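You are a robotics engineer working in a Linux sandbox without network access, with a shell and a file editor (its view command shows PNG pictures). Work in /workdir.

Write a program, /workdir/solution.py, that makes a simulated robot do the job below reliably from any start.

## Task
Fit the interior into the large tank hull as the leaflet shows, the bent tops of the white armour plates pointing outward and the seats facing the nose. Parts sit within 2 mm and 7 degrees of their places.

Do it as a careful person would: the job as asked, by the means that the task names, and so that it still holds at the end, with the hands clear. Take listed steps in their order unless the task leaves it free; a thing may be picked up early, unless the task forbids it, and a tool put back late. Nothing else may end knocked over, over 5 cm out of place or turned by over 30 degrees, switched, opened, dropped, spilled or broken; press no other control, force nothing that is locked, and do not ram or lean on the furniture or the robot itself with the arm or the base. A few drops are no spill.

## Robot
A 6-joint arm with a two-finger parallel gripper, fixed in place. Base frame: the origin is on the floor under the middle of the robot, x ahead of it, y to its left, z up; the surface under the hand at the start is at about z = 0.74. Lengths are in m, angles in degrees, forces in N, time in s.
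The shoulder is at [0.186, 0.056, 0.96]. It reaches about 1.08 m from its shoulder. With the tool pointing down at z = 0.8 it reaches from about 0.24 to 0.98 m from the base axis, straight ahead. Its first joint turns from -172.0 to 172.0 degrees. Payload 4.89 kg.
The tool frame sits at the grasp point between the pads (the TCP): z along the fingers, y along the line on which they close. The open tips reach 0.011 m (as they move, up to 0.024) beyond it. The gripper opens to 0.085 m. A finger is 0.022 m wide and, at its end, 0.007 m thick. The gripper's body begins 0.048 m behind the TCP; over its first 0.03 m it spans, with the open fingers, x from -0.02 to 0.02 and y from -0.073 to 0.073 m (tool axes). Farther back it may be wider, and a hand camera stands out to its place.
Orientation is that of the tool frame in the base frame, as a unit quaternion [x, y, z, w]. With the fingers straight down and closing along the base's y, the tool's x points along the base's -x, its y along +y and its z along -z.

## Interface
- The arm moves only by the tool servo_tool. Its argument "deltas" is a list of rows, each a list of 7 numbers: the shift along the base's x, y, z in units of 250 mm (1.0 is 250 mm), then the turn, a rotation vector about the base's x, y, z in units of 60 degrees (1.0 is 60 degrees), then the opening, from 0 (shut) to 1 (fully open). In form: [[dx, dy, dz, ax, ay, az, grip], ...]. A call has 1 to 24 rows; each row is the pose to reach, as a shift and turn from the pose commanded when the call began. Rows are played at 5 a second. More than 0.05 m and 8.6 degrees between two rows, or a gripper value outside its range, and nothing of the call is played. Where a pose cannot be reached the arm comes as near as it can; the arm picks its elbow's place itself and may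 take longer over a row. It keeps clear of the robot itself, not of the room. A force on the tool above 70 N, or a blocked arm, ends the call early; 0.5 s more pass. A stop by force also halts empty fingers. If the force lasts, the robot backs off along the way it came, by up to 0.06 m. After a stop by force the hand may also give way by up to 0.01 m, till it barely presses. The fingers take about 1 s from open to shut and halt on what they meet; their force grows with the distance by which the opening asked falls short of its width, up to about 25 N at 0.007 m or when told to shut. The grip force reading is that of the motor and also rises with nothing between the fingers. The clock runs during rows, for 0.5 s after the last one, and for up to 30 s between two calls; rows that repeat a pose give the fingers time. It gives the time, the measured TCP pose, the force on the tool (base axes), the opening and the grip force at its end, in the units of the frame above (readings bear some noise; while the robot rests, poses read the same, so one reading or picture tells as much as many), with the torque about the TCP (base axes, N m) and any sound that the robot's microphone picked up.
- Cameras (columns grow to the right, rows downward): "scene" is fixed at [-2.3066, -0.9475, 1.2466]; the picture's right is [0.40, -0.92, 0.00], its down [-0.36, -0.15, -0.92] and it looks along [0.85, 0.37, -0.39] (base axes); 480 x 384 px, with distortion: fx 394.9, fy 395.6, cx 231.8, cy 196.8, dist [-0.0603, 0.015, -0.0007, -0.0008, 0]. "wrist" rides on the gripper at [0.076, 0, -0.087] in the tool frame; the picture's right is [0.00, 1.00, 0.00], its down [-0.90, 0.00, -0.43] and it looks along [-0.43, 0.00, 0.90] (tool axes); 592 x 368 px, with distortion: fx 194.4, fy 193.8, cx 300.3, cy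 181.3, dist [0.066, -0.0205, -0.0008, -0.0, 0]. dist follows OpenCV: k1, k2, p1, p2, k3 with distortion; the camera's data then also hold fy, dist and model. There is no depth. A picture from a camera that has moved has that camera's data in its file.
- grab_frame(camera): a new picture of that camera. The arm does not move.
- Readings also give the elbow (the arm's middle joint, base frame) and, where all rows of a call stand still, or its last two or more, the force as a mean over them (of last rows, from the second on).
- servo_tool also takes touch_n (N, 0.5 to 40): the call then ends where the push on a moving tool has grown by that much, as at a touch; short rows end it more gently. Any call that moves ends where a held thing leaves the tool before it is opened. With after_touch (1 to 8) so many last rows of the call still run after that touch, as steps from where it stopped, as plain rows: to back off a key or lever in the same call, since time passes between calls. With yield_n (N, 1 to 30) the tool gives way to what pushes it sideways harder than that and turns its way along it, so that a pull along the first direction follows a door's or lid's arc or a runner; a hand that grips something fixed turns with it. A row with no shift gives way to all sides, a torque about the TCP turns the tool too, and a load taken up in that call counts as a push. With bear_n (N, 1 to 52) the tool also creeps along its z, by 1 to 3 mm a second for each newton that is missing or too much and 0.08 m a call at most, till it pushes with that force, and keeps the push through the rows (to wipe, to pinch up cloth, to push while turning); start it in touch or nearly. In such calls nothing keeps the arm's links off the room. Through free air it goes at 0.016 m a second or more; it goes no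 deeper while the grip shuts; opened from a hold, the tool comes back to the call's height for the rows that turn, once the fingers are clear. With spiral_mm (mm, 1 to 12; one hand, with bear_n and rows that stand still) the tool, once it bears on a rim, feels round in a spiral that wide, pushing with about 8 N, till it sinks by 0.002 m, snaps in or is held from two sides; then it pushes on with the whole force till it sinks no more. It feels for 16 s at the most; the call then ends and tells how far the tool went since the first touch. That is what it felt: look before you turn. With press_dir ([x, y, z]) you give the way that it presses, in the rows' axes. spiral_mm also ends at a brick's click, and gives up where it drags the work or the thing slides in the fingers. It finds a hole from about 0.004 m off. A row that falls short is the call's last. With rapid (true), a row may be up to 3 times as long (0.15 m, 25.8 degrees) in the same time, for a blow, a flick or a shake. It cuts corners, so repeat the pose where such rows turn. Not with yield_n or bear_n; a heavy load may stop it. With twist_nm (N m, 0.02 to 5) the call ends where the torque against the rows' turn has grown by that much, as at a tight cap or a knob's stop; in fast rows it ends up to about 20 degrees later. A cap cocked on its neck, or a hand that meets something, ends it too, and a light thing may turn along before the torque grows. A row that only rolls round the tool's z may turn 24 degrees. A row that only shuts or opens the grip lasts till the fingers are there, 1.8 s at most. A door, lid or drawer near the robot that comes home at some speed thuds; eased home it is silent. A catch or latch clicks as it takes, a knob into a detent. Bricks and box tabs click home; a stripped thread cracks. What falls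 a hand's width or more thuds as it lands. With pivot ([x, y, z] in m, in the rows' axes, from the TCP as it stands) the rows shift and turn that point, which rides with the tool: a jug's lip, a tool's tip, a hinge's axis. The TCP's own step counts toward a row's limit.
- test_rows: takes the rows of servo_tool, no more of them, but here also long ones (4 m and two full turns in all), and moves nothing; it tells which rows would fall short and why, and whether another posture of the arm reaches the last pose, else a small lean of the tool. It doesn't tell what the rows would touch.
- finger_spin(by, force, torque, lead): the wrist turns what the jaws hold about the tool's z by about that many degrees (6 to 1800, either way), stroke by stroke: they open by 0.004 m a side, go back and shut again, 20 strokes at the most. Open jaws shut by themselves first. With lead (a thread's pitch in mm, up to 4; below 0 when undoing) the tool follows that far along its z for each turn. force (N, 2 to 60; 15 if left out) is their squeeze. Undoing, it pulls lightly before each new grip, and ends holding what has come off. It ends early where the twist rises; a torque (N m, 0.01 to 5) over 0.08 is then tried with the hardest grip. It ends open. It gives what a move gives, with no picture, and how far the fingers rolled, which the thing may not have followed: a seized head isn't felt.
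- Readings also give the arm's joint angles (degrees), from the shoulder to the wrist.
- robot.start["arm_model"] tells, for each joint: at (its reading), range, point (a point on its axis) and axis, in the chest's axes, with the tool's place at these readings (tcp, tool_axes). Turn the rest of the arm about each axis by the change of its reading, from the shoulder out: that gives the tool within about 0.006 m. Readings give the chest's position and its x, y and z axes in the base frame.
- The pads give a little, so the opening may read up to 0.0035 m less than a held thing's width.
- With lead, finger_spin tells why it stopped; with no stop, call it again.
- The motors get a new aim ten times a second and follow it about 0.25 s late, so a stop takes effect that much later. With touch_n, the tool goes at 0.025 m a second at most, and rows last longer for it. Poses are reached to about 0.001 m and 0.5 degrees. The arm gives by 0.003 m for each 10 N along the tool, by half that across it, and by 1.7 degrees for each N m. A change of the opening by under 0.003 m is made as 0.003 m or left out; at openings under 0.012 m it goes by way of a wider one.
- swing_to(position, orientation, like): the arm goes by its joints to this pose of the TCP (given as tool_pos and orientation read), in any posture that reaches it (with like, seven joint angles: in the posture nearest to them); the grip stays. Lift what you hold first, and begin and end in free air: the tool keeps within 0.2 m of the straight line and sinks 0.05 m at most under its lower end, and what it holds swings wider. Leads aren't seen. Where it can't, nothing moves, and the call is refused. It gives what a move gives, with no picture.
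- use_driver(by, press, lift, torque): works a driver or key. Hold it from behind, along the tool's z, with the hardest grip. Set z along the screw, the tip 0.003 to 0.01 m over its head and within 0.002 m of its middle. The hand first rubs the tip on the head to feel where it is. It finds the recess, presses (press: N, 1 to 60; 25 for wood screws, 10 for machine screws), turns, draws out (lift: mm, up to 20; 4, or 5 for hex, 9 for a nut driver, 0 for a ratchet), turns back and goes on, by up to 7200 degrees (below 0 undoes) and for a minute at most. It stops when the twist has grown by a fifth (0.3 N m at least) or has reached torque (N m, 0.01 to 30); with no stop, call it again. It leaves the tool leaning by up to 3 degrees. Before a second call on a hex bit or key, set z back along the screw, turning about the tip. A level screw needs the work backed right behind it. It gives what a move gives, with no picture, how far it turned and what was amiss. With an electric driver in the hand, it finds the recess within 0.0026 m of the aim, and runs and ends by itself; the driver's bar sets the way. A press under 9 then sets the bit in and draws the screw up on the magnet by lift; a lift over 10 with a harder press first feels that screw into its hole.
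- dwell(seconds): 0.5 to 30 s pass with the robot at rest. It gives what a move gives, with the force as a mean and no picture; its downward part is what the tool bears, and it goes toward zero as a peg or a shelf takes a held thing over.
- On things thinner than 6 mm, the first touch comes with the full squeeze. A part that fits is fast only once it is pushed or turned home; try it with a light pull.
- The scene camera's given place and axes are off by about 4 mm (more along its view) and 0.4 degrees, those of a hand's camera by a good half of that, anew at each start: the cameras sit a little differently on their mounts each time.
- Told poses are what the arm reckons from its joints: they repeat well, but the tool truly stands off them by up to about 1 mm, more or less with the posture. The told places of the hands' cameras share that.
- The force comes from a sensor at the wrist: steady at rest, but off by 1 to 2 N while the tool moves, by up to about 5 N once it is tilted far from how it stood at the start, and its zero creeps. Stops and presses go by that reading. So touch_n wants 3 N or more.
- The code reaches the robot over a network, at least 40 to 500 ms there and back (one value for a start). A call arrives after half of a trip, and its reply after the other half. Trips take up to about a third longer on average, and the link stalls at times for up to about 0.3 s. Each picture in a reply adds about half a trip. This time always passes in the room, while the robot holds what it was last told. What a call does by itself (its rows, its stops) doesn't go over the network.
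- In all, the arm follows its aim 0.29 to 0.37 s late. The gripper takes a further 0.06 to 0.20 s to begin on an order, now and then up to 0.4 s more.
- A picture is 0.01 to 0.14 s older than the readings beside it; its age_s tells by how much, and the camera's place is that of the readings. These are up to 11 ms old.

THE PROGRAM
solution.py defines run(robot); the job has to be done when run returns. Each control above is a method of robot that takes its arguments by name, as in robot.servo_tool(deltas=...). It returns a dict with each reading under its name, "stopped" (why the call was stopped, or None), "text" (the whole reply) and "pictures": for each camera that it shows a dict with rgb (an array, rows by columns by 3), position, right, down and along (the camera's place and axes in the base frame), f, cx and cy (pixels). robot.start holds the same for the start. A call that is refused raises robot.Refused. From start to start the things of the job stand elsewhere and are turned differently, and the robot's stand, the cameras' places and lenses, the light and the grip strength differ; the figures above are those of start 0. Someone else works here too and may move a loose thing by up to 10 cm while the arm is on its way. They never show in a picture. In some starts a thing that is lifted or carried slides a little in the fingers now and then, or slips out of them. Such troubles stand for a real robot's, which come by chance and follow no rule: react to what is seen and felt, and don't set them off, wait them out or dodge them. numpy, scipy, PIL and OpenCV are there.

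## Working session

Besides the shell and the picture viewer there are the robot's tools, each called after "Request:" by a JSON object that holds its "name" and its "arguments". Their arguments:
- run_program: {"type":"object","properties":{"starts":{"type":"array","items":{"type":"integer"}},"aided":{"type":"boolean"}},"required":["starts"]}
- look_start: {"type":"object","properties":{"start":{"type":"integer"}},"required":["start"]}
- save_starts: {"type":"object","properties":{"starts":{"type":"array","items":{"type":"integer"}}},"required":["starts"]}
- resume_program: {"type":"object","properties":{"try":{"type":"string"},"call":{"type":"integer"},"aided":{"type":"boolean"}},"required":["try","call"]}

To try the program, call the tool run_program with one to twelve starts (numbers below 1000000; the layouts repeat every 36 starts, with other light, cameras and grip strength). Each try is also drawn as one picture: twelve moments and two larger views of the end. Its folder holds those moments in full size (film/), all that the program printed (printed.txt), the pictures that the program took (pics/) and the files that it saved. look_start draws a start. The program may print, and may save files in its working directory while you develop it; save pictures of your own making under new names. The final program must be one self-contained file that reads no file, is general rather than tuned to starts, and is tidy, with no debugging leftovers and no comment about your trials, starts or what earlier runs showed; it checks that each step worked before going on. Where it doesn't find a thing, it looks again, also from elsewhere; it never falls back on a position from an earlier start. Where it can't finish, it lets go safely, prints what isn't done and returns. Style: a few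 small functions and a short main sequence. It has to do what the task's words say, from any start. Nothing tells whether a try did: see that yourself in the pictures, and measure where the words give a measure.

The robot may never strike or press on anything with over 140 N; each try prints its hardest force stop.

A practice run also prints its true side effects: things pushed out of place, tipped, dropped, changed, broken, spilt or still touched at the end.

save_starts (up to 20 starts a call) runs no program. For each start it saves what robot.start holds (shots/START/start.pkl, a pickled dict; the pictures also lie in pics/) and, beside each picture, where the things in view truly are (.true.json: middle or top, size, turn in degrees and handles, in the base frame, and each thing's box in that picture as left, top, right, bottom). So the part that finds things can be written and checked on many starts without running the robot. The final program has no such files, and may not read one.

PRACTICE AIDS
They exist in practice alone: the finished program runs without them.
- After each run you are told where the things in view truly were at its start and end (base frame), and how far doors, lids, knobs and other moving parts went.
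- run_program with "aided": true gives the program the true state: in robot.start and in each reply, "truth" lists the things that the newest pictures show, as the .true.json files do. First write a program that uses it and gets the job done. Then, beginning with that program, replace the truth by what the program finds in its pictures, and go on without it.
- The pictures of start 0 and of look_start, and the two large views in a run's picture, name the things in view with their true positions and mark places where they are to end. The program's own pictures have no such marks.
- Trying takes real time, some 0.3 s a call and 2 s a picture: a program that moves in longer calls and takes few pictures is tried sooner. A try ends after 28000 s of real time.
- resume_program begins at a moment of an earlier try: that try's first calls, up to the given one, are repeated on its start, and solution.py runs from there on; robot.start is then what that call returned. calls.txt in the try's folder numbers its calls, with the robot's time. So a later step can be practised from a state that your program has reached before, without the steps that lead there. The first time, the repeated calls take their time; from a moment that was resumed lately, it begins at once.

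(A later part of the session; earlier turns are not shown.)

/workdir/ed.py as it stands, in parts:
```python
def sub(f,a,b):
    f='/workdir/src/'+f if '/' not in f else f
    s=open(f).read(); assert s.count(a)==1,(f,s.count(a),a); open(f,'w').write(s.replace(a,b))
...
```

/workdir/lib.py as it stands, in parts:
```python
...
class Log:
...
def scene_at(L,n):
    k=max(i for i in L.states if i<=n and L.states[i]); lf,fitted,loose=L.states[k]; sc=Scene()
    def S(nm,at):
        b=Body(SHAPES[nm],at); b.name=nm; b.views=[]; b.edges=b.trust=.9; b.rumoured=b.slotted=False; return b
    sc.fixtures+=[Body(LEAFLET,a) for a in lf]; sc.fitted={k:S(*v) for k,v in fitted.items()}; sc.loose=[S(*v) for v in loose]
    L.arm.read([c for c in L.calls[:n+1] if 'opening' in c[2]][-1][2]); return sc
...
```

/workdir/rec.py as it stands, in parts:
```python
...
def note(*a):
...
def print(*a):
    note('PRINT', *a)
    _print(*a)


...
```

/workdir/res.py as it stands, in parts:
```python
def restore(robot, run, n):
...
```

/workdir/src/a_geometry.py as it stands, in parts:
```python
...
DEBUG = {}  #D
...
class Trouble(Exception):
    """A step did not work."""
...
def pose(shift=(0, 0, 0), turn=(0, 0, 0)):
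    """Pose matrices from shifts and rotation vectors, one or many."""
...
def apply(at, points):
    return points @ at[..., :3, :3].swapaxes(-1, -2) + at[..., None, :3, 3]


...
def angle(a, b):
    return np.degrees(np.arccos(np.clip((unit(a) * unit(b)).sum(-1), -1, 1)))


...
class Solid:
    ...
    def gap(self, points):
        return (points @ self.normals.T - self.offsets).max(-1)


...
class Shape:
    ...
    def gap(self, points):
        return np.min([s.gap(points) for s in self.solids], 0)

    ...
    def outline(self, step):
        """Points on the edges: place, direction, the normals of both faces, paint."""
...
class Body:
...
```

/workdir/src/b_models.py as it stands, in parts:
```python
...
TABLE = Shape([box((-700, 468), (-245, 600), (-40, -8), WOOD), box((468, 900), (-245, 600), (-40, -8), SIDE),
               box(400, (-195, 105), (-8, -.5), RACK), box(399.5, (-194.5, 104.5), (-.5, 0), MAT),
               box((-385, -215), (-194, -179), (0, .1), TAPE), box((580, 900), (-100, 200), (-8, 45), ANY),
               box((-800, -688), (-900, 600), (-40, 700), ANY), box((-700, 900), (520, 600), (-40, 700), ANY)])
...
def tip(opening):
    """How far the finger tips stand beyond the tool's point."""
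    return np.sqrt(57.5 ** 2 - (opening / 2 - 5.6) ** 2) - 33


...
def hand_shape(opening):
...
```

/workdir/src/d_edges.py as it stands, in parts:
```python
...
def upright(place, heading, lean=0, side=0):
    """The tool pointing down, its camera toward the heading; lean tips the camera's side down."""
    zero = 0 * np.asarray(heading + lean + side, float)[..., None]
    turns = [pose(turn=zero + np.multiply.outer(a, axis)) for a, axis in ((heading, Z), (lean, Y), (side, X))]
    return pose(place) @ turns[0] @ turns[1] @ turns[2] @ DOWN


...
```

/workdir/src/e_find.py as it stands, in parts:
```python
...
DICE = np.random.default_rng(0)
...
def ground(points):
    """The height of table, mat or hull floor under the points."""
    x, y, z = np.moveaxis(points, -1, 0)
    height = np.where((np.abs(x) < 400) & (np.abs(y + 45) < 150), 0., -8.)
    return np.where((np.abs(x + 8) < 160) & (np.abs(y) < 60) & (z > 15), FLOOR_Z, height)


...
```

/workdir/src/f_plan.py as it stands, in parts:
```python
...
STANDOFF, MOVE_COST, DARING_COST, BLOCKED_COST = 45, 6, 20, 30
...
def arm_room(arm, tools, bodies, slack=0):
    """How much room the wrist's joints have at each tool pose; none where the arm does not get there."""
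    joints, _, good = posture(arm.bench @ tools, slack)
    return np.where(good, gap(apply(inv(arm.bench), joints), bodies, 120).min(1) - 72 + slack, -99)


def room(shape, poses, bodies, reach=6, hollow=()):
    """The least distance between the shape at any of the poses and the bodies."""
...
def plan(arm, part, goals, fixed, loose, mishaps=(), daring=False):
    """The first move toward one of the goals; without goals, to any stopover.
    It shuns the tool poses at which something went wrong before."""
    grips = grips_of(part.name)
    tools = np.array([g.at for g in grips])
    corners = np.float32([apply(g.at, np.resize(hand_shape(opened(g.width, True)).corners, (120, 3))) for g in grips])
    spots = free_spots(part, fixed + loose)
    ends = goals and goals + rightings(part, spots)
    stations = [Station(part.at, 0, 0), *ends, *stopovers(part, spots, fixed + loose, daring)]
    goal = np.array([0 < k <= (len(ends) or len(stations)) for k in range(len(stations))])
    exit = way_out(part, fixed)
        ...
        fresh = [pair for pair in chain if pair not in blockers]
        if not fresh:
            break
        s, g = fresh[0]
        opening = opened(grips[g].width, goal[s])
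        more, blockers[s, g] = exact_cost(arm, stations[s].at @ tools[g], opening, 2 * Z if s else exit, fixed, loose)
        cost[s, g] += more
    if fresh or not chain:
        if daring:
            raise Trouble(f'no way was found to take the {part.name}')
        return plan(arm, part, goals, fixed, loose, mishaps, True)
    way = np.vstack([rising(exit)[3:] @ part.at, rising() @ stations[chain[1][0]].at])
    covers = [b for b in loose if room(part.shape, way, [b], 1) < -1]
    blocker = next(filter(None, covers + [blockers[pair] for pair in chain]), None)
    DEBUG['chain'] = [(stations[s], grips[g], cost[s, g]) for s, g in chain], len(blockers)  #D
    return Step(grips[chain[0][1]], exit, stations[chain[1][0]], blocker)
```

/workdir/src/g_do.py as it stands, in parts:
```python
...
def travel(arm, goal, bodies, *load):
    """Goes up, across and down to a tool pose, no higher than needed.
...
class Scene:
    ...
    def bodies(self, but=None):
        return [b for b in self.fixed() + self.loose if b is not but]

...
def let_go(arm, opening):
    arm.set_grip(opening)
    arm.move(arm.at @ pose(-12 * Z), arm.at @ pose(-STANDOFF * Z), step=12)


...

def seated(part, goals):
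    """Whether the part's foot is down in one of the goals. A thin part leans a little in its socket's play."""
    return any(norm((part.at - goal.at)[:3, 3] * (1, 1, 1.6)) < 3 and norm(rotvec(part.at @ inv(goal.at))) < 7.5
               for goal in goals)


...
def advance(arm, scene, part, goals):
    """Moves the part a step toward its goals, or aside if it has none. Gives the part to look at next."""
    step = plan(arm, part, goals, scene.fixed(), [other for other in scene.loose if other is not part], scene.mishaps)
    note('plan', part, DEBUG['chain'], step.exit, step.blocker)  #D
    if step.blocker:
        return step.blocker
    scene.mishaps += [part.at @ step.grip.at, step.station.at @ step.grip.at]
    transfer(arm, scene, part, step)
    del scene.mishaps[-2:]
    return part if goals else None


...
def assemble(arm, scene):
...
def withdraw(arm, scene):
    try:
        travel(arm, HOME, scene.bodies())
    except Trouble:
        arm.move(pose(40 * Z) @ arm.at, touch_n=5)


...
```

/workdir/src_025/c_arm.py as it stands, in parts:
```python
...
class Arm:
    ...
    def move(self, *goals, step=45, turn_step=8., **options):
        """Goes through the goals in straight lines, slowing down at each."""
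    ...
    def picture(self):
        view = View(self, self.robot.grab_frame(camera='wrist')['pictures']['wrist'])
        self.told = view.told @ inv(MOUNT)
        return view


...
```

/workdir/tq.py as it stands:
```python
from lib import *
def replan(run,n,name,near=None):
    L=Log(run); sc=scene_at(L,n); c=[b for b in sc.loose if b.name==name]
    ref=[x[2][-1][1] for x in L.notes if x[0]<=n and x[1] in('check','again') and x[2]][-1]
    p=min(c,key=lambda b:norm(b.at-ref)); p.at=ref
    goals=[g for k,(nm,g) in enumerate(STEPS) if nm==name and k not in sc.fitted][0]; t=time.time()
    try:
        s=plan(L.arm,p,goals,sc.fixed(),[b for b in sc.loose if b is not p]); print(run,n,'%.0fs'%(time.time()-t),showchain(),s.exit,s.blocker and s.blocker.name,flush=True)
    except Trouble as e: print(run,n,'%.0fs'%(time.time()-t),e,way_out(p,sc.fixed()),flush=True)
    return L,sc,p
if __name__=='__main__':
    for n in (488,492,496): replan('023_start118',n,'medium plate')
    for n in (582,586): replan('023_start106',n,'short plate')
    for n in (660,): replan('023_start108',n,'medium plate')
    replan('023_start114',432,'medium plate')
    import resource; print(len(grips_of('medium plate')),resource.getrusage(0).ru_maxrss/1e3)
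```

```bash
cd /workdir && cat src/d_edges.py src/e_find.py
```

```text
# ---------------------------------------------------------------- fitting models to the edges in pictures

def visible_edges(view, body, others):
    """The points of the body's outline that a picture can show, their directions, and which are on a socket's rim."""
    points, along, left, right, paint = body.shape.outline(2)
    keep, rim = body.shape.edges_shown(2, apply(inv(body.at), view.at[None, :3, 3])), paint == RIM
    if rim.any():
        keep &= rim & (left[:, 2] + right[:, 2] > .5)
    keep[keep] = view.sees(apply(body.at, points[keep]), [body, *others])
    return points[keep], along[keep], (left + right - np.outer(rim, Z))[keep], rim[keep]


def edge_marks(view, body, edges, reach, slide):
    """The edges' points, their normals in the picture, the pixels where they show, and which were found.
    With slide, all are first shifted together by up to that many pixels."""
    points, along, outward, rim = edges
    if not len(points):
        return points, points[:, :2], points[:, :2], rim
    start, ahead, beside = (view.pixels(apply(body.at, points + d)) for d in (0, along, outward))
    normal = unit(ahead - start) @ [[0, 1], [-1, 0]]
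    normal *= np.sign((normal * (beside - start)).sum(1) + 1e-9)[:, None]

    def contrast(spots):
        change = view.colours(spots - .5 * normal[:, None]) - view.colours(spots + .5 * normal[:, None])
        return np.where(rim[:, None], change.mean(2), norm(change, axis=2) / 1.7)

    if slide:
        shifts = np.argwhere(np.ones((4 * slide + 1,) * 2)) / 2 - slide
        start = start + shifts[np.clip(contrast(start[:, None] + shifts), -25, 25).sum(0).argmax()]
    offsets = np.arange(-reach - .25, reach + .26, .25)
    spots = start[:, None] + offsets[:, None] * normal[:, None]
    sideways = .7 * normal[:, None, ::-1] * (1, -1)
    strength = sum(contrast(spots + k * sideways) for k in (-1, 0, 1)) / 3
    before, here, after = strength[:, :-2], strength[:, 1:-1], strength[:, 2:]
    merit = np.where((here >= before) & (here > after) & (here > 4), here * np.exp(-(offsets[1:-1] / reach) ** 2), 0)
    best = np.arange(len(points)), merit.argmax(1)
    bend = np.minimum(before[best] - 2 * here[best] + after[best], -1e-6)
    offset = offsets[1:-1][best[1]] + .125 * np.clip((before[best] - after[best]) / bend, -1, 1)
    return points, normal, start + offset[:, None] * normal, merit[best] > 0


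def solve(misses, freedom, scale, guess=0):
    """The small change, of about the size of freedom, that makes the misses least; stray ones count little."""
    freedom = np.asarray(freedom, float)
    base, change = misses(guess + 0 * freedom), guess / freedom
    slopes = np.array([(misses(guess + d) - base) * 100 for d in np.diag(freedom / 100)]).T
    base = base - slopes @ change
    for _ in range(8):
        weights = 1 / (1 + ((base + slopes @ change) / scale) ** 2)
        change = -np.linalg.solve(slopes.T * weights @ slopes + np.eye(len(freedom)), slopes.T @ (weights * base))
    return change * freedom


def misses(pixels, marks):
    _, normal, seen, found = marks
    return ((pixels - seen) * normal).sum(1)[found]


def fit_edges(views, body, others, rounds, freedom=(3, 3, 3, 5, 5, 5), axes=np.eye(3), about=None):
    """The body moved onto its edges in the pictures, the share of them that fits, and their marks."""
    def moved(x):
        return Body(body.shape, nudged(body.at, axes @ x[:3], axes @ x[3:], body.shape.middle if about is None else about))

    def off(x):
        at = moved(x).at
        return np.concatenate([misses(view.flatten(apply(eye @ at, m[0])), m) for view, eye, m in zip(views, eyes, marks)])

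    change, eyes, least = np.zeros(6), [inv(view.at) for view in views], 2 * body.shape.radius
    edges = [visible_edges(view, body, others) for view in views]
    for reach, slide in rounds:
        marks = [edge_marks(view, moved(change), seen, reach, slide) for view, seen in zip(views, edges)]
        change = solve(off, freedom, reach / 3, change)
    return moved(change), (np.abs(off(change)) < .6).sum() / max(sum(len(m[0]) for m in marks), least * len(views)), marks


# ---------------------------------------------------------------- finding the hull

def tints(colours):
    """Lightness, warmth and greenness."""
    return 100 * np.log(colours + 12) @ np.float32([[1 / 3, .5, -.5], [1 / 3, 0, 1], [1 / 3, -.5, -.5]])


def bench_in(view, table_z):
    """The bench frame that best explains the hull's bright rims in one picture."""
    cell, count = 2., 560
    spots = (np.stack(np.meshgrid(np.arange(count), np.arange(count)), -1) - count / 2) * cell + view.at[:2, 3]
    points = np.dstack([spots, np.full((count, count), table_z + 43)])
    pixels = view.pixels(points)
    light = np.log(view.colours(pixels).mean(2) + 20)
    detail = np.clip(light - cv2.GaussianBlur(light, (0, 0), 2), -.2, .2) * (view.inside(pixels) & ~view.behind_hand(pixels))
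    best = 0, np.eye(4)
    for turn in np.arange(0, 360, 1.5):
        pattern = np.zeros((180, 180), np.float32)
        for rim in RIMS:
            (a, b), (c, d) = rim.lo[:2] + 1.3, rim.hi[:2] - 1.3
            corners = apply(pose(turn=turn * Z), np.array([(a, b, 0), (c, b, 0), (c, d, 0), (a, d, 0)]))
            cv2.polylines(pattern, [np.int32(16 * (corners[:, :2] / cell + 90))], True, 1, 1, cv2.LINE_8, 4)
        pattern = cv2.GaussianBlur(pattern, (0, 0), .7) - cv2.GaussianBlur(pattern, (0, 0), 2)
        _, score, _, (i, j) = cv2.minMaxLoc(cv2.matchTemplate(detail, pattern / norm(pattern), cv2.TM_CCORR))
        if score > best[0]:
            best = score, pose((*spots[j + 90, i + 90], table_z + 8), turn * Z)
    return best[1]


def find_rims(view):
    """Where the rims show in one picture, the share of their edges that fits, and the marks."""
    best = None, -1, None
    for z in (0, -4, 4, -8, 8):
        rounds = (3, 9), (3, 2), (2, 0), (1, 0)
        fit = fit_edges([view], Body(HULL, pose(z * Z)), [], rounds, (5, 5, 5, .2, .2, 1))
        best = max(best, fit, key=lambda f: f[1])
        if best[1] > .75:
            break
    return best


def calibrate(arm, views, bench_freedom):
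    """Corrects the bench frame and the camera's mount from pictures of the rims."""
    marks = [(view, found[0]) for view in views for _, share, found in [find_rims(view)] if share > .48]
    if len(marks) < 3:
        raise Trouble('the hull does not look as expected')

    def changed(x):
        return arm.bench @ pose(x[:3], x[3] * Z), arm.eye_error @ pose(x[4:7], x[7:])

    def off(x):
        bench, eye_error = changed(x)
        return np.concatenate([misses(view.flatten(apply(inv(view.told @ eye_error) @ bench, m[0])), m)
                               for view, m in marks]) / 10

    for _ in range(2):
        arm.bench, arm.eye_error = changed(solve(off, [*bench_freedom, 3, 3, 5, .3, .3, .3], 1))
    return off(np.zeros(10)).std() * 10, len(marks)


def upright(place, heading, lean=0, side=0):
    """The tool pointing down, its camera toward the heading; lean tips the camera's side down."""
    zero = 0 * np.asarray(heading + lean + side, float)[..., None]
    turns = [pose(turn=zero + np.multiply.outer(a, axis)) for a, axis in ((heading, Z), (lean, Y), (side, X))]
    return pose(place) @ turns[0] @ turns[1] @ turns[2] @ DOWN


def mat_in(view, table_z):
    """The middle of what a picture shows of the blue mat or, if nothing, the place under the camera."""
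    spots = np.stack(np.meshgrid(*[np.arange(-1100, 1100, 10.)] * 2, [table_z]), -1)[:, :, 0]
    pixels = view.pixels(spots)
    _, warmth, greenness = np.moveaxis(tints(view.colours(pixels)), -1, 0)
    blue = (warmth < -18) & (greenness < 15) & view.inside(pixels) & (norm(spots[..., :2], axis=-1) < 1100)
    return np.median(spots[blue], 0) if blue.sum() > 30 else view.at[:3, 3]


def swing_over(arm, place, height, **options):
    """Takes the hand round the robot's stand in an arc, which keeps the elbow off the mast."""
    start, end = (np.degrees(np.arctan2(y, x)) for x, y, _ in (arm.told[:3, 3] - SHOULDER, place - SHOULDER))
    swings = np.linspace(0, end - start, 2 + int(abs(end - start) / 2.5))
    arm.play(pose(SHOULDER, np.outer(swings[1:], Z)) @ pose(-SHOULDER) @ arm.told, **options)
    distance = np.clip(norm((place - SHOULDER)[:2]) + 20, 430, 780)
    arm.move(pose(SHOULDER * X, end * Z) @ upright((distance, 0, height), 180), **options)


def find_hull(arm, table_z=740):
    """Sets the bench frame. Each picture tells where to look next: at what seems to be the hull, or about the mat."""
    view, place = View(arm, arm.robot.start['pictures']['wrist']), np.full(3, np.inf)
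    for swing in (None, None, 0, None, 20, None, -20, None, 45, None, -45, None, None):
        mat, arm.bench = mat_in(view, table_z), bench_in(view, table_z)
        sure, guess = find_rims(view)[1] > .48, arm.bench[:3, 3]
        if sure and norm((guess - place)[:2]) < 150:
            return
        likely = sure or (swing is None and norm((guess - mat)[:2]) < 400)
        arm.bench, place = np.eye(4), guess if likely else pose(turn=(swing or 0) * Z)[:3, :3] @ mat
        swing_over(arm, place, table_z + 270, **{} if sure else {'touch_n': 8})
        view = arm.picture()
    raise Trouble('the hull was not found')


def study_hull(arm):
    """Looks at the rims from four sides, which tells how the camera really sits on the hand."""
    views = []
    for place, heading, lean in (((0, 30, 130), -90, 15), ((-20, 0, 125), 180, -15),
                                 ((20, -50, 130), 105, 15), ((10, 0, 125), 0, -15)):
        tools = upright(place, heading + np.array([0, 15, -15, 30, -30, 45, -45]), lean)
        if arm.reaches(tools).any():
            arm.move(tools[arm.reaches(tools).argmax()])
            views.append(arm.picture())
    calibrate(arm, views, (5, 5, 1.5, 2))
    return views


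# ---------------------------------------------------------------- finding the parts by their paints

DICE = np.random.default_rng(0)
LINE_WORTH = 8
FINE = (12, 4), (8, 3), (5, 2.5), (5, 2), (5, 1.2)
QUARTER_TURNS = pose(turn=Rotation.create_group('O').as_rotvec(True))


def balance_white(arm, views):
    """Takes the light's colour from the mat and the table."""
    spots = DICE.uniform((-400, -240, 0), (400, 135, 0), (1500, 3))
    spots[:, 2] = ground(spots)
    seen = [(tints(view.colours(view.pixels(spots[None])))[0], view.sees(spots, FIXTURES)) for view in views]
    arm.cast_of_light = np.mean([np.median(np.vstack([tint[k & (spots[:, 2] == z)] for tint, k in seen]), 0)
                                 for z in (0, -8)], 0)


def ground(points):
    """The height of table, mat or hull floor under the points."""
    x, y, z = np.moveaxis(points, -1, 0)
    height = np.where((np.abs(x) < 400) & (np.abs(y + 45) < 150), 0., -8.)
    return np.where((np.abs(x + 8) < 160) & (np.abs(y) < 60) & (z > 15), FLOOR_Z, height)


def lines_in(colours, expected):
    """How strongly a line runs through or near each pixel, for eight directions. Expected lines count less."""
    across, down = (cv2.Sobel(np.log(colours + 25), -1, k, 1 - k) / 8 for k in (1, 0))
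    lines = []
    for turn in np.arange(8) * np.pi / 8:
        rise = norm(down * np.cos(turn) - across * np.sin(turn), axis=2)
        rise -= norm(down * np.sin(turn) + across * np.cos(turn), axis=2)
        line = np.float32(np.clip(rise / .12, 0, 1) * np.where(expected, .7, 1))
        lines.append(.6 * line + .4 * cv2.blur(cv2.dilate(line, np.ones((3, 3))), (5, 5)))
    return np.array(lines)


class Evidence:
    """For a window of one picture: how much better each paint explains a pixel than the known bodies do."""

    def __init__(self, view, bodies, centre=None, half=80, cell=1.2):
        self.at, self.f, self.size = view.at, view.f / 2, view.size // 2
        if centre is not None:
            sight = centre - self.at[:3, 3]
            self.at = nudged(self.at, 0, unit(np.cross(self.at[:3, 2], sight)) * angle(self.at[:3, 2], sight))
            self.f, self.size = norm(sight) / cell, np.full(2, int(2 * half / cell))
        grid = np.stack(np.meshgrid(*map(np.arange, self.size)), -1)
        rays = np.dstack([(grid - self.size / 2 + .5) / self.f, np.ones(grid.shape[:2])]) @ self.at[:3, :3].T
        pixels = view.flatten(1000 * rays @ view.at[:3, :3])
        self.rays = rays.reshape(-1, 3)
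        depth, paint = cast(self.at[:3, 3], self.rays, [*bodies, view.hand])
        paint, tint = paint.reshape(grid.shape[:2]), tints(view.colours(pixels)) - view.arm.cast_of_light
        misfit = {p: 3.5 * np.log1p((((tint - c[:3]) / c[3:]) ** 2).sum(-1) / 4) for p, c in PAINTS.items()}
        fit = {p: -np.log(np.prod(c[3:])) - misfit[p] for p, c in PAINTS.items()}
        fit[ANY] = fit[HAND] = np.max(list(fit.values()), 0)
        fit[SIDE] = np.max([fit[WOOD], fit[FLOOR]], 0)
        near = {p: cv2.dilate(np.uint8(paint == p), np.ones((3, 3))) > 0 for p in np.unique(paint)}
        known = np.max([np.where(mask, fit[p], -99) for p, mask in near.items()], 0)
        border = np.sum(list(near.values()), 0) > 1
        self.gain = np.zeros((GREY + 1, *paint.shape), np.float32)
        for p in range(WHITE, GREY + 1):
            worst = np.clip(.8 - misfit[p] / 3, -.25 if p == METAL else -1, 0)
            best = np.clip(1.45 - misfit[p] / 7, .5, 1)
            self.gain[p] = np.clip((fit[p] - known) / 3, worst, np.where(border, .2, best))
        self.lines = lines_in(view.colours(pixels), border)
        self.gain[WHITE] -= np.float32(.5) * self.lines.max(0) ** 2
        hidden = near.get(HAND, False) | ~view.inside(pixels, 6)
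        hidden[[0, -1]] = hidden[:, [0, -1]] = True
        self.depth = np.where(hidden, 0, depth.reshape(paint.shape)).astype(np.float32).ravel()

    def lookup(self, local):
        """For points in the window's frame (coordinates first): their pixels' numbers, and whether they show."""
        scale = self.f / np.maximum(local[2], 1)
        column, row = (np.clip(local[k] * scale + self.size[k] / 2, 0, self.size[k] - 1).astype(np.int32) for k in (0, 1))
        index = row * self.size[0] + column
        return index, local[2] < self.depth[index] + 3 * (self.depth[index] > 0)

    def support(self, shape, poses, stress=1):
        """For each pose: the area that speaks for it, less that against it, and the area seen.
        Brass, which alone tells a radiator's top, counts stress times."""
        points, area, paint = shape.skin(shape.grain)
        local, eye = self.relative(shape, poses)
        weight = np.float32(np.maximum(eye @ area.T, 0)) * shape.exposure(shape.grain)[0][(eye @ BEARINGS.T).argmax(1)]
        index, shows = self.lookup(local @ np.float32([*points.T, np.ones(len(points))]))
        weight *= shows * np.where(paint == BRASS, stress, 1)
        return np.array([(weight * self.gain.ravel()[index + paint * self.depth.size]).sum(1), weight.sum(1)])

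    def contour(self, shape, poses):
        """For each pose: the length of its edges that lie on lines, less that of those that don't."""
        points, along = shape.outline(shape.grain)[:2]
        local, eye = self.relative(shape, poses)
        index, shows = self.lookup(local @ np.float32([*points.T, np.ones(len(points))]))
        x, y = local[:2, :, :3] @ np.float32(along.T)
        weight = np.hypot(x, y) * shows * shape.exposure(shape.grain)[1][(eye @ BEARINGS.T).argmax(1)]
        direction = np.int32(np.arctan2(y, x) * (8 / np.pi) + 8.5) % 8
        return (weight * (self.lines.ravel()[index + direction * self.depth.size] - .3)).sum(1) * shape.grain

    def relative(self, shape, poses):
        """The poses in the window's frame (coordinates first), and the bearing of the eye from each."""
        local = np.float32(inv(self.at) @ poses)
        eye = -np.einsum('nji,nj->ni', local[:, :3, :3], local[:, :3, 3]) - shape.middle
        return local[:, :3].swapaxes(0, 1), np.float32(unit(eye))


def find_leaflet(views):
    evidence, best = [Evidence(view, FIXTURES) for view in views], pose((0, 200, -8))
    samples = [(e.at[:3, 3], e.rays[::7], e.depth[::7], e.gain[WHITE].ravel()[::7]) for e in evidence]
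    for size in (80, 50, 25, 12, 6, 3):
        shake = DICE.normal(size=(60, 3)) * size
        best = max([best, *best @ pose(shake * (1, .5, 0), shake * (0, 0, .15))], key=lambda at: sum(
            gain[cast(eye, rays, [Body(SHEET, at)])[0] < depth].sum() for eye, rays, depth, gain in samples))
    return Body(LEAFLET, best)


def views_of(point, views, bodies, count=4):
    clear = [view for view in views if view.sees(point + 12 * BEARINGS[100::20], bodies).mean() > .5]
    return sorted(clear, key=lambda view: norm(view.at[:3, 3] - point))[:count]


def relief(centre, bodies, half=30, cell=2.5):
    """A function that gives the height of the bodies' tops under points near the centre."""
    eye = centre + 5000 * Z
    rays = np.c_[(np.argwhere(np.ones((2 * half + 1,) * 2)) - half) * cell, np.full((2 * half + 1) ** 2, -5000)]
    tops = np.maximum(eye[2] - 5000 * cast(eye, rays, bodies)[0], -8).reshape(2 * half + 1, -1)

    def height(points):
        cells = np.clip((points[..., :2] - centre[:2]) / cell + half + .5, 0, 2 * half).astype(int)
        return tops[cells[..., 0], cells[..., 1]]

    return height


def hover(shape, poses, surface=ground):
    """How far the shape is above the surface at each pose."""
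    points = apply(poses, shape.outline(12)[0])
    return (points[..., 2] - surface(points)).min(-1)


def sunk(shape, poses, surface=ground):
    """The poses, let down onto the surface."""
    return pose(-hover(shape, poses, surface)[..., None] * Z) @ poses


def likeness(shape, poses, evidence):
    return np.mean([e.support(shape, poses)[0] + LINE_WORTH * e.contour(shape, poses) for e in evidence], 0)


def batched(function, poses, size=500):
    return np.concatenate([function(poses[first:first + size]) for first in range(0, len(poses), size)])


def climb(shape, poses, evidence, surface, rounds):
    """Keeps the best poses and shakes them, ever more gently, toward where paints and lines fit."""
    def merit(trials):
        trials[:, 2, 3] -= np.minimum(hover(shape, trials), 0)
        support = likeness(shape, trials, evidence)
        return support - np.abs(support) * np.clip(hover(shape, trials, surface), 0, 15) / 50

    score = batched(merit, poses)
    for keep, tries, size in rounds:
        order, middles = np.argsort(-score)[:10 * keep + 400], apply(poses, shape.middle[None])[:, 0]
        kept = []
        while len(order) and len(kept) < keep:
            kept.append(order[0])
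            alike = np.einsum('nij,ij->n', poses[order, :3, :3], poses[order[0], :3, :3]) > 2.85
            order = order[~alike | (norm(middles[order] - middles[order[0]], axis=1) > 10)]
        shake = DICE.normal(size=(2, len(kept), tries, 3)) * size * DICE.uniform(.3, 1, (len(kept), tries, 1))
        shake[:, :, 0] = 0
        pivots = middles[kept, None]
        trials = pose(pivots + shake[0] * (1, 1, .5), shake[1] * (1.5, 1.5, 2)) @ pose(-pivots) @ poses[kept, None]
        scores = batched(merit, trials.reshape(-1, 4, 4)).reshape(len(kept), tries)
        poses, score = trials[np.arange(len(kept)), scores.argmax(1)], scores.max(1)
    return poses[np.argsort(-score)]


class Sighting(Body):
    """A part fitted to its edges, with how well paints and edges bear it out.
    Shade changes the paints, so they count less inside the hull and where nearly all edges fit."""
    slotted = rumoured = False

    def __init__(self, name, at, views, evidence, others, rounds=((2.5, 0), (1.5, 0), (1, 0)), **limits):
        body, self.edges, _ = fit_edges(views, Body(SHAPES[name], at), others, rounds, **limits)
        super().__init__(body.shape, body.at)
        support, self.seen = np.mean([e.support(self.shape, self.at[None], 12) for e in evidence], 0)[:, 0]
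        buried = (gap(apply(self.at, self.shape.skin(8)[0]), others, 1, (RACK, RIM)) < -2.5).mean()
        in_hull = ground(self.middle) == FLOOR_Z
        support += .45 * self.seen * (in_hull and self.shape.solids[0].paint != WHITE)
        support = max(support, 2.5 * (self.edges - .7) * self.seen)
        self.name, self.views, self.paints = name, views, support / max(self.seen, self.shape.radius ** 2 / 5)
        self.merit = support * (.2 + self.edges) ** 2 * max(1 - 5 * buried, 0) * (1.05 if self.at[2, 2] > .9 else 1)
        self.trust = min(self.paints + (.4 if in_hull else .2), self.edges) - 3 * buried


def likeliest(sightings):
    return max(filter(None, sightings), key=lambda seen: seen.merit, default=None)


def standing(name, at, views, evidence, others):
    """The part as the pictures show it if it stands in a rack or socket at that pose, where a thin one may lean."""
    slab = SHAPES[name].solids[0]
    size, corners = (slab.hi - slab.lo)[:2], apply(at, slab.corners)
    across, thin = at[:3, size.argmin()], size.min() < 10
    axes = np.array([np.cross(across, Z), across, Z]).T
    foot = apply(inv(at), np.r_[corners.mean(0)[:2], corners[:, 2].min() + 3][None])[0]
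    limits = dict(freedom=(.8, .5, .4, 2 if thin else .3, .1, .6), axes=axes, about=foot)
    best = max((Sighting(name, nudged(at, 0, lean * axes[:, 0], foot), views, evidence, others, **limits)
                for lean in ((0, -3, 3, -6, 6) if thin else (0,))), key=lambda seen: seen.edges)
    best.merit, best.trust, best.slotted = 1.25 * best.merit, best.trust + .1, True
    return best


def slotted(name, at, views, evidence, others):
    """What the pictures show in the racks and sockets that are close to the pose."""
    shape, slots = SHAPES[name], racks_for(name) + [goal for kind, goals in STEPS if kind == name for goal in goals]
    return [standing(name, slot.at, views, evidence, others) for slot in slots
            if norm(Body(shape, slot.at).middle - Body(shape, at).middle) < 15 and norm(rotvec(slot.at @ inv(at))) < 25]


def track(name, at, views, others):
    """The part as the pictures show it close to a known pose."""
    evidence = [Evidence(view, others, Body(SHAPES[name], at).middle) for view in views]
    return likeliest([Sighting(name, at, views, evidence, others), *slotted(name, at, views, evidence, others)])


def polished(part, evidence, others, tries):
    """Shakes a pose whose edges fit poorly, for one that fits better."""
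    for _ in range(tries):
        if part.edges < .85:
            shaken = nudged(part.at, DICE.normal(0, 1.5, 3), DICE.normal(0, 4, 3), part.shape.middle)
            part = likeliest([part, Sighting(part.name, shaken, part.views, evidence, others)])
    return part


def lookalikes(name):
    return ['medium plate', 'short plate'] if name in ('medium plate', 'short plate') else [name]


def search(names, centre, views, others, tumbled=False):
    """The likeliest of the named parts about the centre, or None. If tumbled, it may lie any way up on anything."""
    views = views_of(centre, views, others)
    evidence, found = [Evidence(view, others, centre) for view in views], []
    surface, effort = relief(centre, others), 4 if tumbled else 1
    for name in names if len(views) > 1 else ():
        shape, count = SHAPES[name], 2500 * effort ** 2
        turns = shape.rests()[DICE.integers(len(shape.rests()), size=count)]
        if tumbled:
            turns[::2, :3, :3] = Rotation.from_quat(DICE.normal(size=(count // 2, 4))).as_matrix()
        poses = pose(centre + DICE.normal(0, shape.radius / 3.5, (count, 3)), np.outer(DICE.uniform(0, 360, count), Z))
        poses = batched(lambda some: sunk(shape, some, surface if tumbled else ground), poses @ turns @ pose(-shape.middle))
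        poses[:, 2, 3] -= tumbled * DICE.exponential(5, count)
        poses = climb(shape, poses, evidence, surface, [(k * effort, 16, size) for k, size in ((60, 7), (40, 5), (30, 4))])
        found.append((likeness(shape, poses[:1], evidence)[0], name, poses))
    sightings = []
    for support, name, poses in found:
        if support > max(50, .6 * max(f[0] for f in found)):
            shape, rounds = SHAPES[name], [(k * effort, 30, size) for k, size in FINE]
            poses = climb(shape, poses, evidence, surface, rounds)[:2 + effort]
            pivot = shape.solids[0].corners.mean(0)
            turned = (poses[:3, None] @ pose(pivot) @ QUARTER_TURNS @ pose(-pivot)).reshape(-1, 4, 4)
            turned = climb(shape, turned, evidence, surface, rounds)[:2 + effort]
            sightings += [Sighting(name, at, views, evidence, others) for at in (*poses, *turned)]
    best = likeliest(sightings)
    if not best or best.trust < .25:
        return best
    best = polished(best, evidence, others, 6 * effort)
    flipped = nudged(best.at, 0, 180 * best.at[:3, 0], best.shape.middle)
    return likeliest([best, Sighting(best.name, flipped, views, evidence, others),
                      *(seen for at in (best.at, flipped) for seen in slotted(best.name, at, views, evidence, others))])


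def blots(views, bodies, lo, hi):
    """Points between two corners that show an unexplained paint from all sides, and how strongly."""
    grid = np.stack(np.meshgrid(np.arange(lo[0], hi[0], 5.), np.arange(lo[1], hi[1], 5.), (0, 12, 26, 42, 60)), -1)
    total, count = np.zeros(grid.shape[:3] + (DARK + 1,)), np.zeros(grid.shape[:3] + (1,))
    for view in views:
        evidence = Evidence(view, bodies)
        local = apply(inv(evidence.at), grid)
        index, shows = evidence.lookup(np.moveaxis(local, -1, 0))
        weight = (shows * (250 / np.maximum(norm(local, axis=-1), 150)) ** 2)[..., None]
        total, count = total + weight * evidence.gain[:DARK + 1].reshape(DARK + 1, -1).T[index], count + weight
    strength = cv2.GaussianBlur(np.maximum(total / (count + .3), 0).reshape(*grid.shape[:2], -1), (0, 0), 1.2)
    strength = strength.reshape(-1, DARK + 1)
    strong = strength.sum(1) > .25
    return grid.reshape(-1, 3)[strong], strength[strong]


def find_parts(names, views, known, lo=(-500, -250), hi=(520, 200)):
    """Looks for the named parts in the racks, then wherever the pictures show something unexplained."""
    names, found = list(names), []

    def accept(part):
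        found.append(part)
        names.remove(next(name for name in (part.name, *lookalikes(part.name)) if name in names))

    def kinds(paints):
        return sorted({kind for n in names for kind in lookalikes(n) if any(s.paint in paints for s in SHAPES[n].solids)})

    for name, x, y, *_ in RACKS:
        others, centre = known + found, np.array([x, y, 30.])
        near = views_of(centre, views, others) if name in names else []
        if near:
            evidence = [Evidence(view, others, centre) for view in near]
            best = likeliest(standing(name, pose((x, y, 0), yaw * Z), near, evidence, others) for yaw in (0, 180))
            if best.trust > .65:
                accept(best)
    points, strength = blots(views, known + found, lo, hi)
    untried, doubtful = np.ones(len(points), bool), []
    for _ in range(2 * len(names) + 6 if len(points) else 0):
        wanted = np.isin(np.arange(DARK + 1), [solid.paint for name in names for solid in SHAPES[name].solids])
        promise = untried * (strength @ wanted)
        if promise.max() < .25:
            break
        centre = points[promise.argmax()]
        close = norm(points - centre, axis=1) < 25
        amounts = strength[close & untried].sum(0) * wanted
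        paints = np.flatnonzero(amounts > .3 * amounts.max())
        best = search(kinds(paints), centre, views, known + found)
        trust = best.trust if best else 0
        if trust > .5:
            close = (gap(points, [best], 13) < 12) | (norm(points - centre, axis=1) < 8)
        if trust > .68:
            accept(best)
        else:
            doubtful.append((promise.max() + 5 * (trust > .5), centre, paints, best))
        untried &= ~close
    spare = len(names) + 3
    for _, centre, paints, best in sorted(doubtful, key=lambda spot: -spot[0]):
        if spare and kinds(paints) and gap(centre[None], found) > 8:
            best = likeliest([search(kinds(paints), centre, views, known + found, tumbled=True),
                              best and best.name in kinds(paints) and track(best.name, best.at, best.views, known + found)])
            spare -= 1
            if best and best.trust > .5:
                accept(best)
    return found
```

```bash
cd /workdir && cat dev.py rec.py res.py tail.py ev.py sh.py ed.py
```

```text
import glob,sys,os
def build(tail,out='solution.py',upto='z'):
    s=''.join(open(f).read() for f in sorted(glob.glob('/workdir/src/[a-y]_*.py')) if os.path.basename(f)[0]<=upto)
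    open(out,'w').write(s+''.join(open(t).read() for t in tail))
if __name__=='__main__': build(sys.argv[1:])


import pickle, time, traceback
np.set_printoptions(precision=1, suppress=True, linewidth=250)
cv2.setNumThreads(1)


class Recorder:
    def __init__(self, robot):
        self.robot, self.start, self.Refused, self.n, self.time = robot, robot.start, robot.Refused, 0, 0
        self.file = open('log.pk', 'wb')
        self.dump(('start', {}, robot.start, 0))

    def dump(self, item):
        pickle.dump(item, self.file)
        self.file.flush()

    def __getattr__(self, name):
        def call(**kw):
            t = time.time()
            reply = getattr(self.robot, name)(**kw)
            self.n += 1
            self.time = reply.get('time_s', self.time)
            self.dump((name, kw, reply, time.time() - t))
            if reply.get('stopped') and 'touch_n' not in kw or 'heard' in reply['text']:
                note('STOPPED', reply.get('stopped'), [l for l in reply['text'].split('\n') if 'heard' in l])
            if 'crash' in reply['text']:
                raise RuntimeError('crash')
            return reply
        return call


def _show(a):
    if isinstance(a, Sighting):
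        return '<%s %s t%.0f p%.2f e%.2f%s>' % (a.name, a.middle, angle(a.at[:3, 2], Z), a.paints, a.edges, 'S' * a.slotted)
    if isinstance(a, tuple) and len(a) == 2 and isinstance(a[0], list):
        ts = [(st, g, c, st.at @ g.at) for st, g, c in a[0]]
        return ' '.join('[%d,%d d%d w%.0f L%.0f h%.0f c%.1f]' % (*st.at[:2, 3], st.depth, g.width, angle(t[:3, 2], -Z), np.degrees(np.arctan2(t[1, 0], t[0, 0])), c) for st, g, c, t in ts) + ' n%d' % a[1]
    return '%.2f' % a if isinstance(a, float) else str(a)


def note(*a):
    rec = DEBUG['rec']
    DEBUG['notes'].write('%d %.0fs %s\n' % (rec.n, rec.time, ' '.join(map(_show, a))))
    DEBUG['notes'].flush()
    arm, scene = DEBUG.get('arm'), DEBUG.get('scene')
    rec.dump(('note', a[0], [(x.name, x.at) for x in a if isinstance(x, Sighting)], arm and (arm.bench, arm.eye_error, arm.cast_of_light),
              scene and ([b.at for b in scene.fixtures[3:]], {k: (b.name, b.at) for k, b in scene.fitted.items()}, [(b.name, b.at) for b in scene.loose])))


_run, _print = run, print


def print(*a):
    note('PRINT', *a)
    _print(*a)


def run(robot):
    DEBUG['rec'], DEBUG['notes'] = Recorder(robot), open('notes.txt', 'w')
    try:
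        _run(DEBUG['rec'])
    except Exception:
        print(traceback.format_exc()[-600:])
    note('cpu', time.process_time())


def restore(robot, run, n):
    f, k, state = open('/workdir/runs/%s/log.pk' % run, 'rb'), -1, None
    while k <= n:
        try: item = pickle.load(f)
        except EOFError: break
        if item[0] != 'note': k += 1
        elif item[4]: state = item
    arm, scene = Arm(robot), Scene()
    arm.bench, arm.eye_error, arm.cast_of_light = state[3]
    arm.grip = round(arm.opening)
    def S(nm, at):
        b = Body(SHAPES[nm], at); b.name = nm; b.views = []; b.edges = b.trust = .9; b.rumoured = b.slotted = False; return b
    scene.fixtures += [Body(LEAFLET, a) for a in state[4][0]]
    scene.fitted = {k: S(*v) for k, v in state[4][1].items()}; scene.loose = [S(*v) for v in state[4][2]]
    DEBUG['arm'], DEBUG['scene'] = arm, scene
    return arm, scene


def true_plates(arm, robot):
    out = []
    for t in robot.grab_frame(camera='wrist').get('truth', []):
        if 'armour' in t['name']:
            c = apply(inv(arm.bench), np.array([t['centre']]) * 1000)[0]
            out.append((c[1] < 0, round(c[0]), '%d/%.1f' % (t['tilt'], abs(c[1]) - 50.4)))
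    return ' '.join(o[2] for o in sorted(out))
from lib import *
def final(run):
    h=None; rec={}; n=-1; real=False
    for l in rawlog(run):
        if l[0]=='note':
            if l[3] and not real: h=dict(centre=(l[3][0][:3,3]+35.6*Z)/1000,yaw=-135)
            continue
        real=real or any(t['name']=='large tank hull' for t in l[2].get('truth') or [])
        n+=1; T=l[2].get('truth') or []
        h=next((t for t in T if t['name']=='large tank hull'),h)
        if h is None: continue
        H=pose(np.array(h['centre'])*1000,(h['yaw'])*Z)@pose((0,0,-35.6))
        for k,(name,goals) in enumerate(STEPS):
            m=Body(SHAPES[name],goals[0].at).middle
            for t in T:
                if NAMES.get(t['name'])==name:
                    d=apply(inv(H),np.array([t['centre']])*1000)[0]-m
                    if norm(d)<15: rec[k]=n,d,t,h
    out=[]
    for k,(name,goals) in enumerate(STEPS):
        if k not in rec: out.append(name[:3]+':NO'); continue
        m,d,t,h=rec[k]; yaw=(t.get('yaw',0)-h['yaw']-rotvec(goals[0].at)[2]+180)%360-180
        if len(goals)>1: yaw=(yaw+90)%180-90
        if name=='air cleaner': yaw=0
        if 'plate' in name: d[1]=max(abs(d[1])-28*np.radians(t['tilt']),0)
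        if norm(d)>1.9 or t['tilt']>(5 if 'plate' in name or 'bulk' in name else 2) or abs(yaw)>2 or m<n-40: out.append('%s%s t%d y%d%s'%(name[:3],np.round(d,1).tolist(),t['tilt'],yaw,' old'*(m<n-40)))
    return out
if __name__=='__main__':
    for r in sys.argv[1:]:
        for run in sorted(glob.glob('runs/'+r+'*')):
            try: print(run[5:],' | '.join(final(run[5:]))[:300])
            except Exception as e: print(run,e)
import sys,re
def short(l):
    l=re.sub(r'\s+',' ',l.strip()); l=re.sub(r'\[ ','[',l); l=re.sub(r' \]',']',l); l=re.sub(r'(\d)\. ',r'\1 ',l); l=re.sub(r'(\d)\.\]',r'\1]',l)
    for a,b in (('medium plate','mP'),('short plate','sP'),('long plate','lP'),('engine bulkhead','eB'),('fan bulkhead','fB'),('air cleaner','air'),('radiator','rad'),(' [0 0 0] None',''),('p0.','p.'),('e0.','e.'),('0.','.')):
        l=l.replace(a,b) if a!='0.' else re.sub(r'(?<![\d.])0\.(?=\d)','.',l)
    return re.sub(r'^(\d+) \d+s ',r'\1 ',l)
if __name__=='__main__':
    run=sys.argv[1]; lo=int(sys.argv[2]) if len(sys.argv)>2 else 0; hi=int(sys.argv[3]) if len(sys.argv)>3 else 10**9
    pat=sys.argv[4] if len(sys.argv)>4 else '.'
    for l in open('runs/%s/notes.txt'%run):
        m=re.match(r'(\d+) \d+s ',l)
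        if m and lo<=int(m[1])<=hi and re.search(pat,l): print(short(l)[:int(sys.argv[5]) if len(sys.argv)>5 else 260])
def sub(f,a,b):
    f='/workdir/src/'+f if '/' not in f else f
    s=open(f).read(); assert s.count(a)==1,(f,s.count(a),a); open(f,'w').write(s.replace(a,b))
def cut(f,a,b,new):
    f='/workdir/src/'+f if '/' not in f else f
    s=open(f).read(); i=s.index(a); j=s.index(b,i) if b else len(s); open(f,'w').write(s[:i]+new+s[j:])cat: tail.py: No such file or directory
```

```bash
cd /workdir && cp -r src src_027 && cat >> src/f_plan.py <<'E'


def plan_shove(arm, part, bodies, far=35):
    """Where shut fingers begin and end to push a part that can't be gripped toward open ground."""
    def merit(way):
        slide, end = pose(Z + np.outer(np.linspace(5, far, 7), way)) @ part.at, part.middle + far * way
        return gap(end[None], tall, 80)[0] + 8 * room(part.shape, slide, tall, 1) + 3 * min(end[1] + 170, 0)

    hand, edges = hand_shape(1), apply(part.at, part.shape.outline(5)[0])
    tall = [b for b in bodies if b.shape is not TABLE]
    ways = sorted(pose(turn=np.outer(np.arange(0, 360, 15) + DICE.uniform(0, 15), Z))[:, :3, 0], key=merit)
    for way, height, lean, heading in product(ways[:-9:-1], (1.5, 5, 11), (0, 25, -25), range(0, 360, 30)):
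        tool = upright(part.middle, heading, lean) @ pose(-tip(1) * Z)
        drop = apply(tool, hand.corners)[:, 2].min() - edges[:, 2].min() - height
        tools = pose(-drop * Z - np.outer(np.arange(90, 0, -2), way)) @ tool
        touching = gap(apply(inv(tools), edges), [Body(hand)], 3).min(1) < 2.5
        start = tools[max(touching.argmax() - 1, 0)]
        way_in = start @ pose(np.outer(np.linspace(0, -STANDOFF, 6), Z))
        path = np.vstack([way_in, *(pose(share * far * way) @ way_in[::2] for share in np.linspace(.2, 1, 5))])
        if (touching.argmax() and arm_room(arm, path, bodies).min() > 0
                and room(hand, way_in, [part]) > 1 and room(hand, path, bodies) > 1):
            return start, pose(far * way) @ start
    raise Trouble(f'no way was found to take the {part.name}')
E
cat > t1.py <<'E'
from tq import *
L=Log('027_start298'); sc=scene_at(L,566); p=[b for b in sc.loose if b.name=='medium plate'][0]
for k in range(4):
    t=time.time()
    s,e=plan_shove(L.arm,p,sc.bodies(but=p)); print(time.time()-t,s[:3,3],e[:3,3]-s[:3,3],angle(s[:3,2],-Z), s[:3,0])
E
python3 t1.py
```

```text
1.8165462017059326 [-131.74 -125.88   27.63] [-32.8   12.23   0.  ] 0.0 [-0. -1.  0.]
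1.0377726554870605 [-133.56 -130.12   27.63] [-31.47  15.32   0.  ] 0.0 [-0. -1.  0.]
1.1772353649139404 [-132.16 -120.54   27.63] [-33.9   8.7   0. ] 0.0 [-0. -1.  0.]
1.16680908203125 [-132.24 -120.83   27.63] [-33.85   8.91   0.  ] 0.0 [-0. -1.  0.]
```

```bash
cd /workdir && python3 - <<'E'
from ed import *
sub('f_plan.py','''        if daring:
            raise Trouble(f'no way was found to take the {part.name}')
        return plan(arm, part, goals, fixed, loose, mishaps, True)
''','''        return None if daring else plan(arm, part, goals, fixed, loose, mishaps, True)
''')
sub('f_plan.py','''    """The first move toward one of the goals; without goals, to any stopover.
''','''    """The first move toward one of the goals, or None; without goals, to any stopover.
''')
sub('g_do.py','''def seated(part, goals):''','''def shove(arm, scene, part):
    """Pushes the part a little way with shut fingers."""
    start, end = plan_shove(arm, part, scene.bodies(but=part))
    arm.grip = 1
    travel(arm, start @ pose(-STANDOFF * Z), scene.bodies())
    if arm.move(start @ pose(-25 * Z), start, touch_n=4):
        arm.move(end, step=4, touch_n=5)
        note('shoved', start[:3, 3], (end - start)[:3, 3], (arm.at - start)[:3, 3], arm.force)  #D
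        part.at = pose((arm.at - start)[:3, 3] * (.9, .9, 0)) @ part.at
        arm.move(start, step=12)
    let_go(arm, 1)


def seated(part, goals):''')
sub('g_do.py','''    note('plan', part, DEBUG''','''    if not step:
        shove(arm, scene, part)
        raise Trouble(f'no grip was found on the {part.name}, so it was pushed')
    note('plan', part, DEBUG''')
E
cat > tail.py <<'E'


def _run(robot):
    arm, scene = restore(robot, '027_start298', 566)
    assemble(arm, scene)
    withdraw(arm, scene)
    arm.picture()
E
python3 dev.py rec.py res.py tail.py; sed -n 560,570p runs/027_start298/calls.txt | cut -c1-120
```

```text
560 1289.7 s grab_frame
561 1292.5 s servo_tool
562 1292.6 s grab_frame
563 1326.7 s servo_tool
564 1326.9 s grab_frame
565 1329.7 s servo_tool
566 1329.8 s grab_frame
567 1362.5 s servo_tool
568 1362.7 s grab_frame
569 1365.5 s servo_tool
570 1365.6 s grab_frame
```

Request:
{"name": "resume_program", "arguments": {"try": "027_start298", "call": 566, "aided": true}}

```text
start 298: the program ran to its end; ended at 1752 s after 150 calls; force stops 0; side effects: none; picture: runs/028_start298/film.png
truly, at the start (base frame, m): model gearbox middle [0.5, -0.164, 0.772], turned -113.0 degrees; model engine middle [0.599, -0.125, 0.778], turned -106.0 degrees; round air cleaner middle [0.068, -0.599, 0.751], turned 119.0 degrees; fan bulkhead middle [0.636, -0.361, 0.775], turned -135.0 degrees; engine bulkhead middle [0.29, -0.707, 0.775], turned -135.0 degrees; model radiator middle [0.697, -0.294, 0.776], turned -135.0 degrees; floor locker middle [0.096, -0.77, 0.75], turned -109.0 degrees; crew seat middle [0.209, -0.701, 0.77], turned -135.0 degrees; long inner armour plate middle [0.467, -0.269, 0.776], turned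 45.0 degrees; short inner armour plate middle [0.456, -0.219, 0.753], turned -150.0 degrees; model radiator middle [0.735, -0.332, 0.776], turned -135.0 degrees; floor locker middle [0.153, -0.64, 0.758], turned 137.0 degrees; crew seat middle [0.32, -0.834, 0.753], turned -86.0 degrees; long inner armour plate middle [0.314, -0.441, 0.776], turned -135.0 degrees; medium inner armour plate middle [0.322, -0.474, 0.758], turned -134.0 degrees; short inner armour plate middle [0.177, -0.526, 0.754], turned 135.0 degrees
truly, at the end (base frame, m): model gearbox middle [0.547, -0.416, 0.802], turned 45.0 degrees; model engine middle [0.487, -0.476, 0.806], turned 45.0 degrees; fan bulkhead middle [0.525, -0.437, 0.803], turned -135.0 degrees; engine bulkhead middle [0.449, -0.514, 0.803], turned 45.0 degrees; model radiator middle [0.518, -0.507, 0.804], turned 45.0 degrees; floor locker middle [0.396, -0.566, 0.786], turned 45.0 degrees; crew seat middle [0.374, -0.618, 0.798], turned -135.0 degrees; long inner armour plate middle [0.388, -0.501, 0.804], turned 45.0 degrees; medium inner armour plate middle [0.351, -0.539, 0.804], turned 45.0 degrees; short inner armour plate middle [0.32, -0.569, 0.804], turned 45.0 degrees; model radiator middle [0.456, -0.445, 0.804], turned -135.0 degrees; floor locker middle [0.426, -0.536, 0.786], turned 45.0 degrees; crew seat middle [0.345, -0.588, 0.798], turned -135.0 degrees; long inner armour plate middle [0.462, -0.575, 0.804], turned -135.0 degrees; short inner armour plate middle [0.394, -0.643, 0.804], turned -135.0 degrees; large tank hull middle [0.446, -0.517, 0.783], turned -135.0 degrees
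no grip was found on the medium plate, so it was pushed
no grip was found on the medium plate, so it was pushed
```

```bash
cd /workdir && python3 sh.py 028_start298 0 60 . 240; python3 ev.py 028
```

```text
4 check <<run_path>.Body object at 0x7ffa83750b90> -> <mP [-176.7 -109.3 2.5] t77 p.88 e.91> <mP [-176.7 -109.3 2.5] t77 p.88 e.91>
7 shoved [-132.8 -122.8 27.9] [-33.5 10.3 0] [-15.8 4.3 1.4] [.4 1 -.6]
10 PRINT no grip was found on the mP, so it was pushed
14 check <mP [-190.9 -105.4 2.5] t77 p.88 e.91> -> <mP [-190.2 -105 2.7] t78 p.42 e.45> <mP [-182.9 -106.2 2.5] t78 p.88 e.85>
17 shoved [-137 -120 27.8] [-33.5 10.1 0] [-14.7 5.2 1.2] [.3 1.1 .2]
20 PRINT no grip was found on the mP, so it was pushed
24 check <mP [-196.2 -101.5 2.5] t78 p.88 e.85> -> <mP [-195.7 -101 3] t77 p.24 e.28> <mP [-185.6 -104.7 3.6] t79 p.83 e.86>
24 plan <mP [-185.6 -104.7 3.6] t79 p.83 e.86> [-167,-126 d0 w56 L16 h38 c6.1] [-319,-170 d0 w56 L16 h43 c8.9] [-319,-170 d0 w40 L57 h-45 c3.6] [-190,-153 d10 w40 L23 h-90 c3.2] [-190,-153 d10 w13 L0 h180 c1.7] [83,-46 d8 w13 L0 h-0 c1.7] n
26 before <mP [-185.6 -104.7 3.6] t79 p.83 e.86> <mP [-185.9 -104.4 3.4] t78 p.84 e.77> <mP [-186 -104.4 3.4] t78 p.87 e.85>
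27 reached [-0 .1 .4] [.5 .7 0]
30 lifted True 56 56.00 [.4 .4 -1.3]
32 in hand <mP [-339.9 -149.3 73.3] t79 p.71 e.66> <mP [-341 -149.9 71.2] t79 p.72 e.73> [-1.4 0 2] -1.73 56.00 False
33 hover [0 .1 -0]
35 landed [0 0] [-.4 -.5 1] [0 -.2 .1]
41 check <mP [-340 -150 3] t79 p.83 e.86> -> <mP [-340.1 -150.2 2.5] t78 p.90 e.85> <mP [-340.2 -150.2 2.5] t78 p.90 e.85>
41 plan <mP [-340.2 -150.2 2.5] t78 p.90 e.85> [-320,-170 d0 w40 L55 h-46 c3.5] [-190,-153 d10 w40 L23 h-90 c3.2] [-190,-153 d10 w13 L0 h180 c1.7] [83,-46 d8 w13 L0 h-0 c1.7] n4 [0 0 2] None
43 before <mP [-340.2 -150.2 2.5] t78 p.90 e.85> <mP [-340.2 -150.2 2.4] t78 p.88 e.88> <mP [-340.3 -150.2 2.3] t78 p.85 e.99>
44 reached [.2 -.1 -.4] [0 3 -3.7]
47 lifted True 40 40.00 [.1 3.1 -4.3]
49 in hand <mP [-189.9 -148.5 97.9] t1 p.29 e.63> <mP [-189.9 -148.4 97.1] t0 p.42 e.87> [.5 .1 .9] .19 40.00 True
50 hover [.1 -.4 .1]
52 landed [0 0] [-.1 .9 -.1] [.4 -.3 .9]
58 follow <<run_path>.Body object at 0x7ffa836e3bb0> -> <sP [-217.2 -203.6 4.1] t101 p.78 e.96>
58 check <mP [-190 -148.6 28] t0 p.90 e.85> -> <mP [-190.5 -148.1 27.6] t1 p.62 e.95S> <mP [-190.5 -148.1 27.6] t1 p.62 e.95S>
58 plan <mP [-190.5 -148.1 27.6] t1 p.62 e.95S> [-190,-152 d0 w13 L1 h0 c1.7] [83,-46 d8 w13 L0 h-180 c1.7] n2 [0 0 2] None
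60 before <mP [-190.5 -148.1 27.6] t1 p.62 e.95S> <mP [-190.5 -148 27.6] t1 p.67 e.95S> <mP [-190.5 -148 27.6] t1 p.91 e1.00>
028_start298 
```

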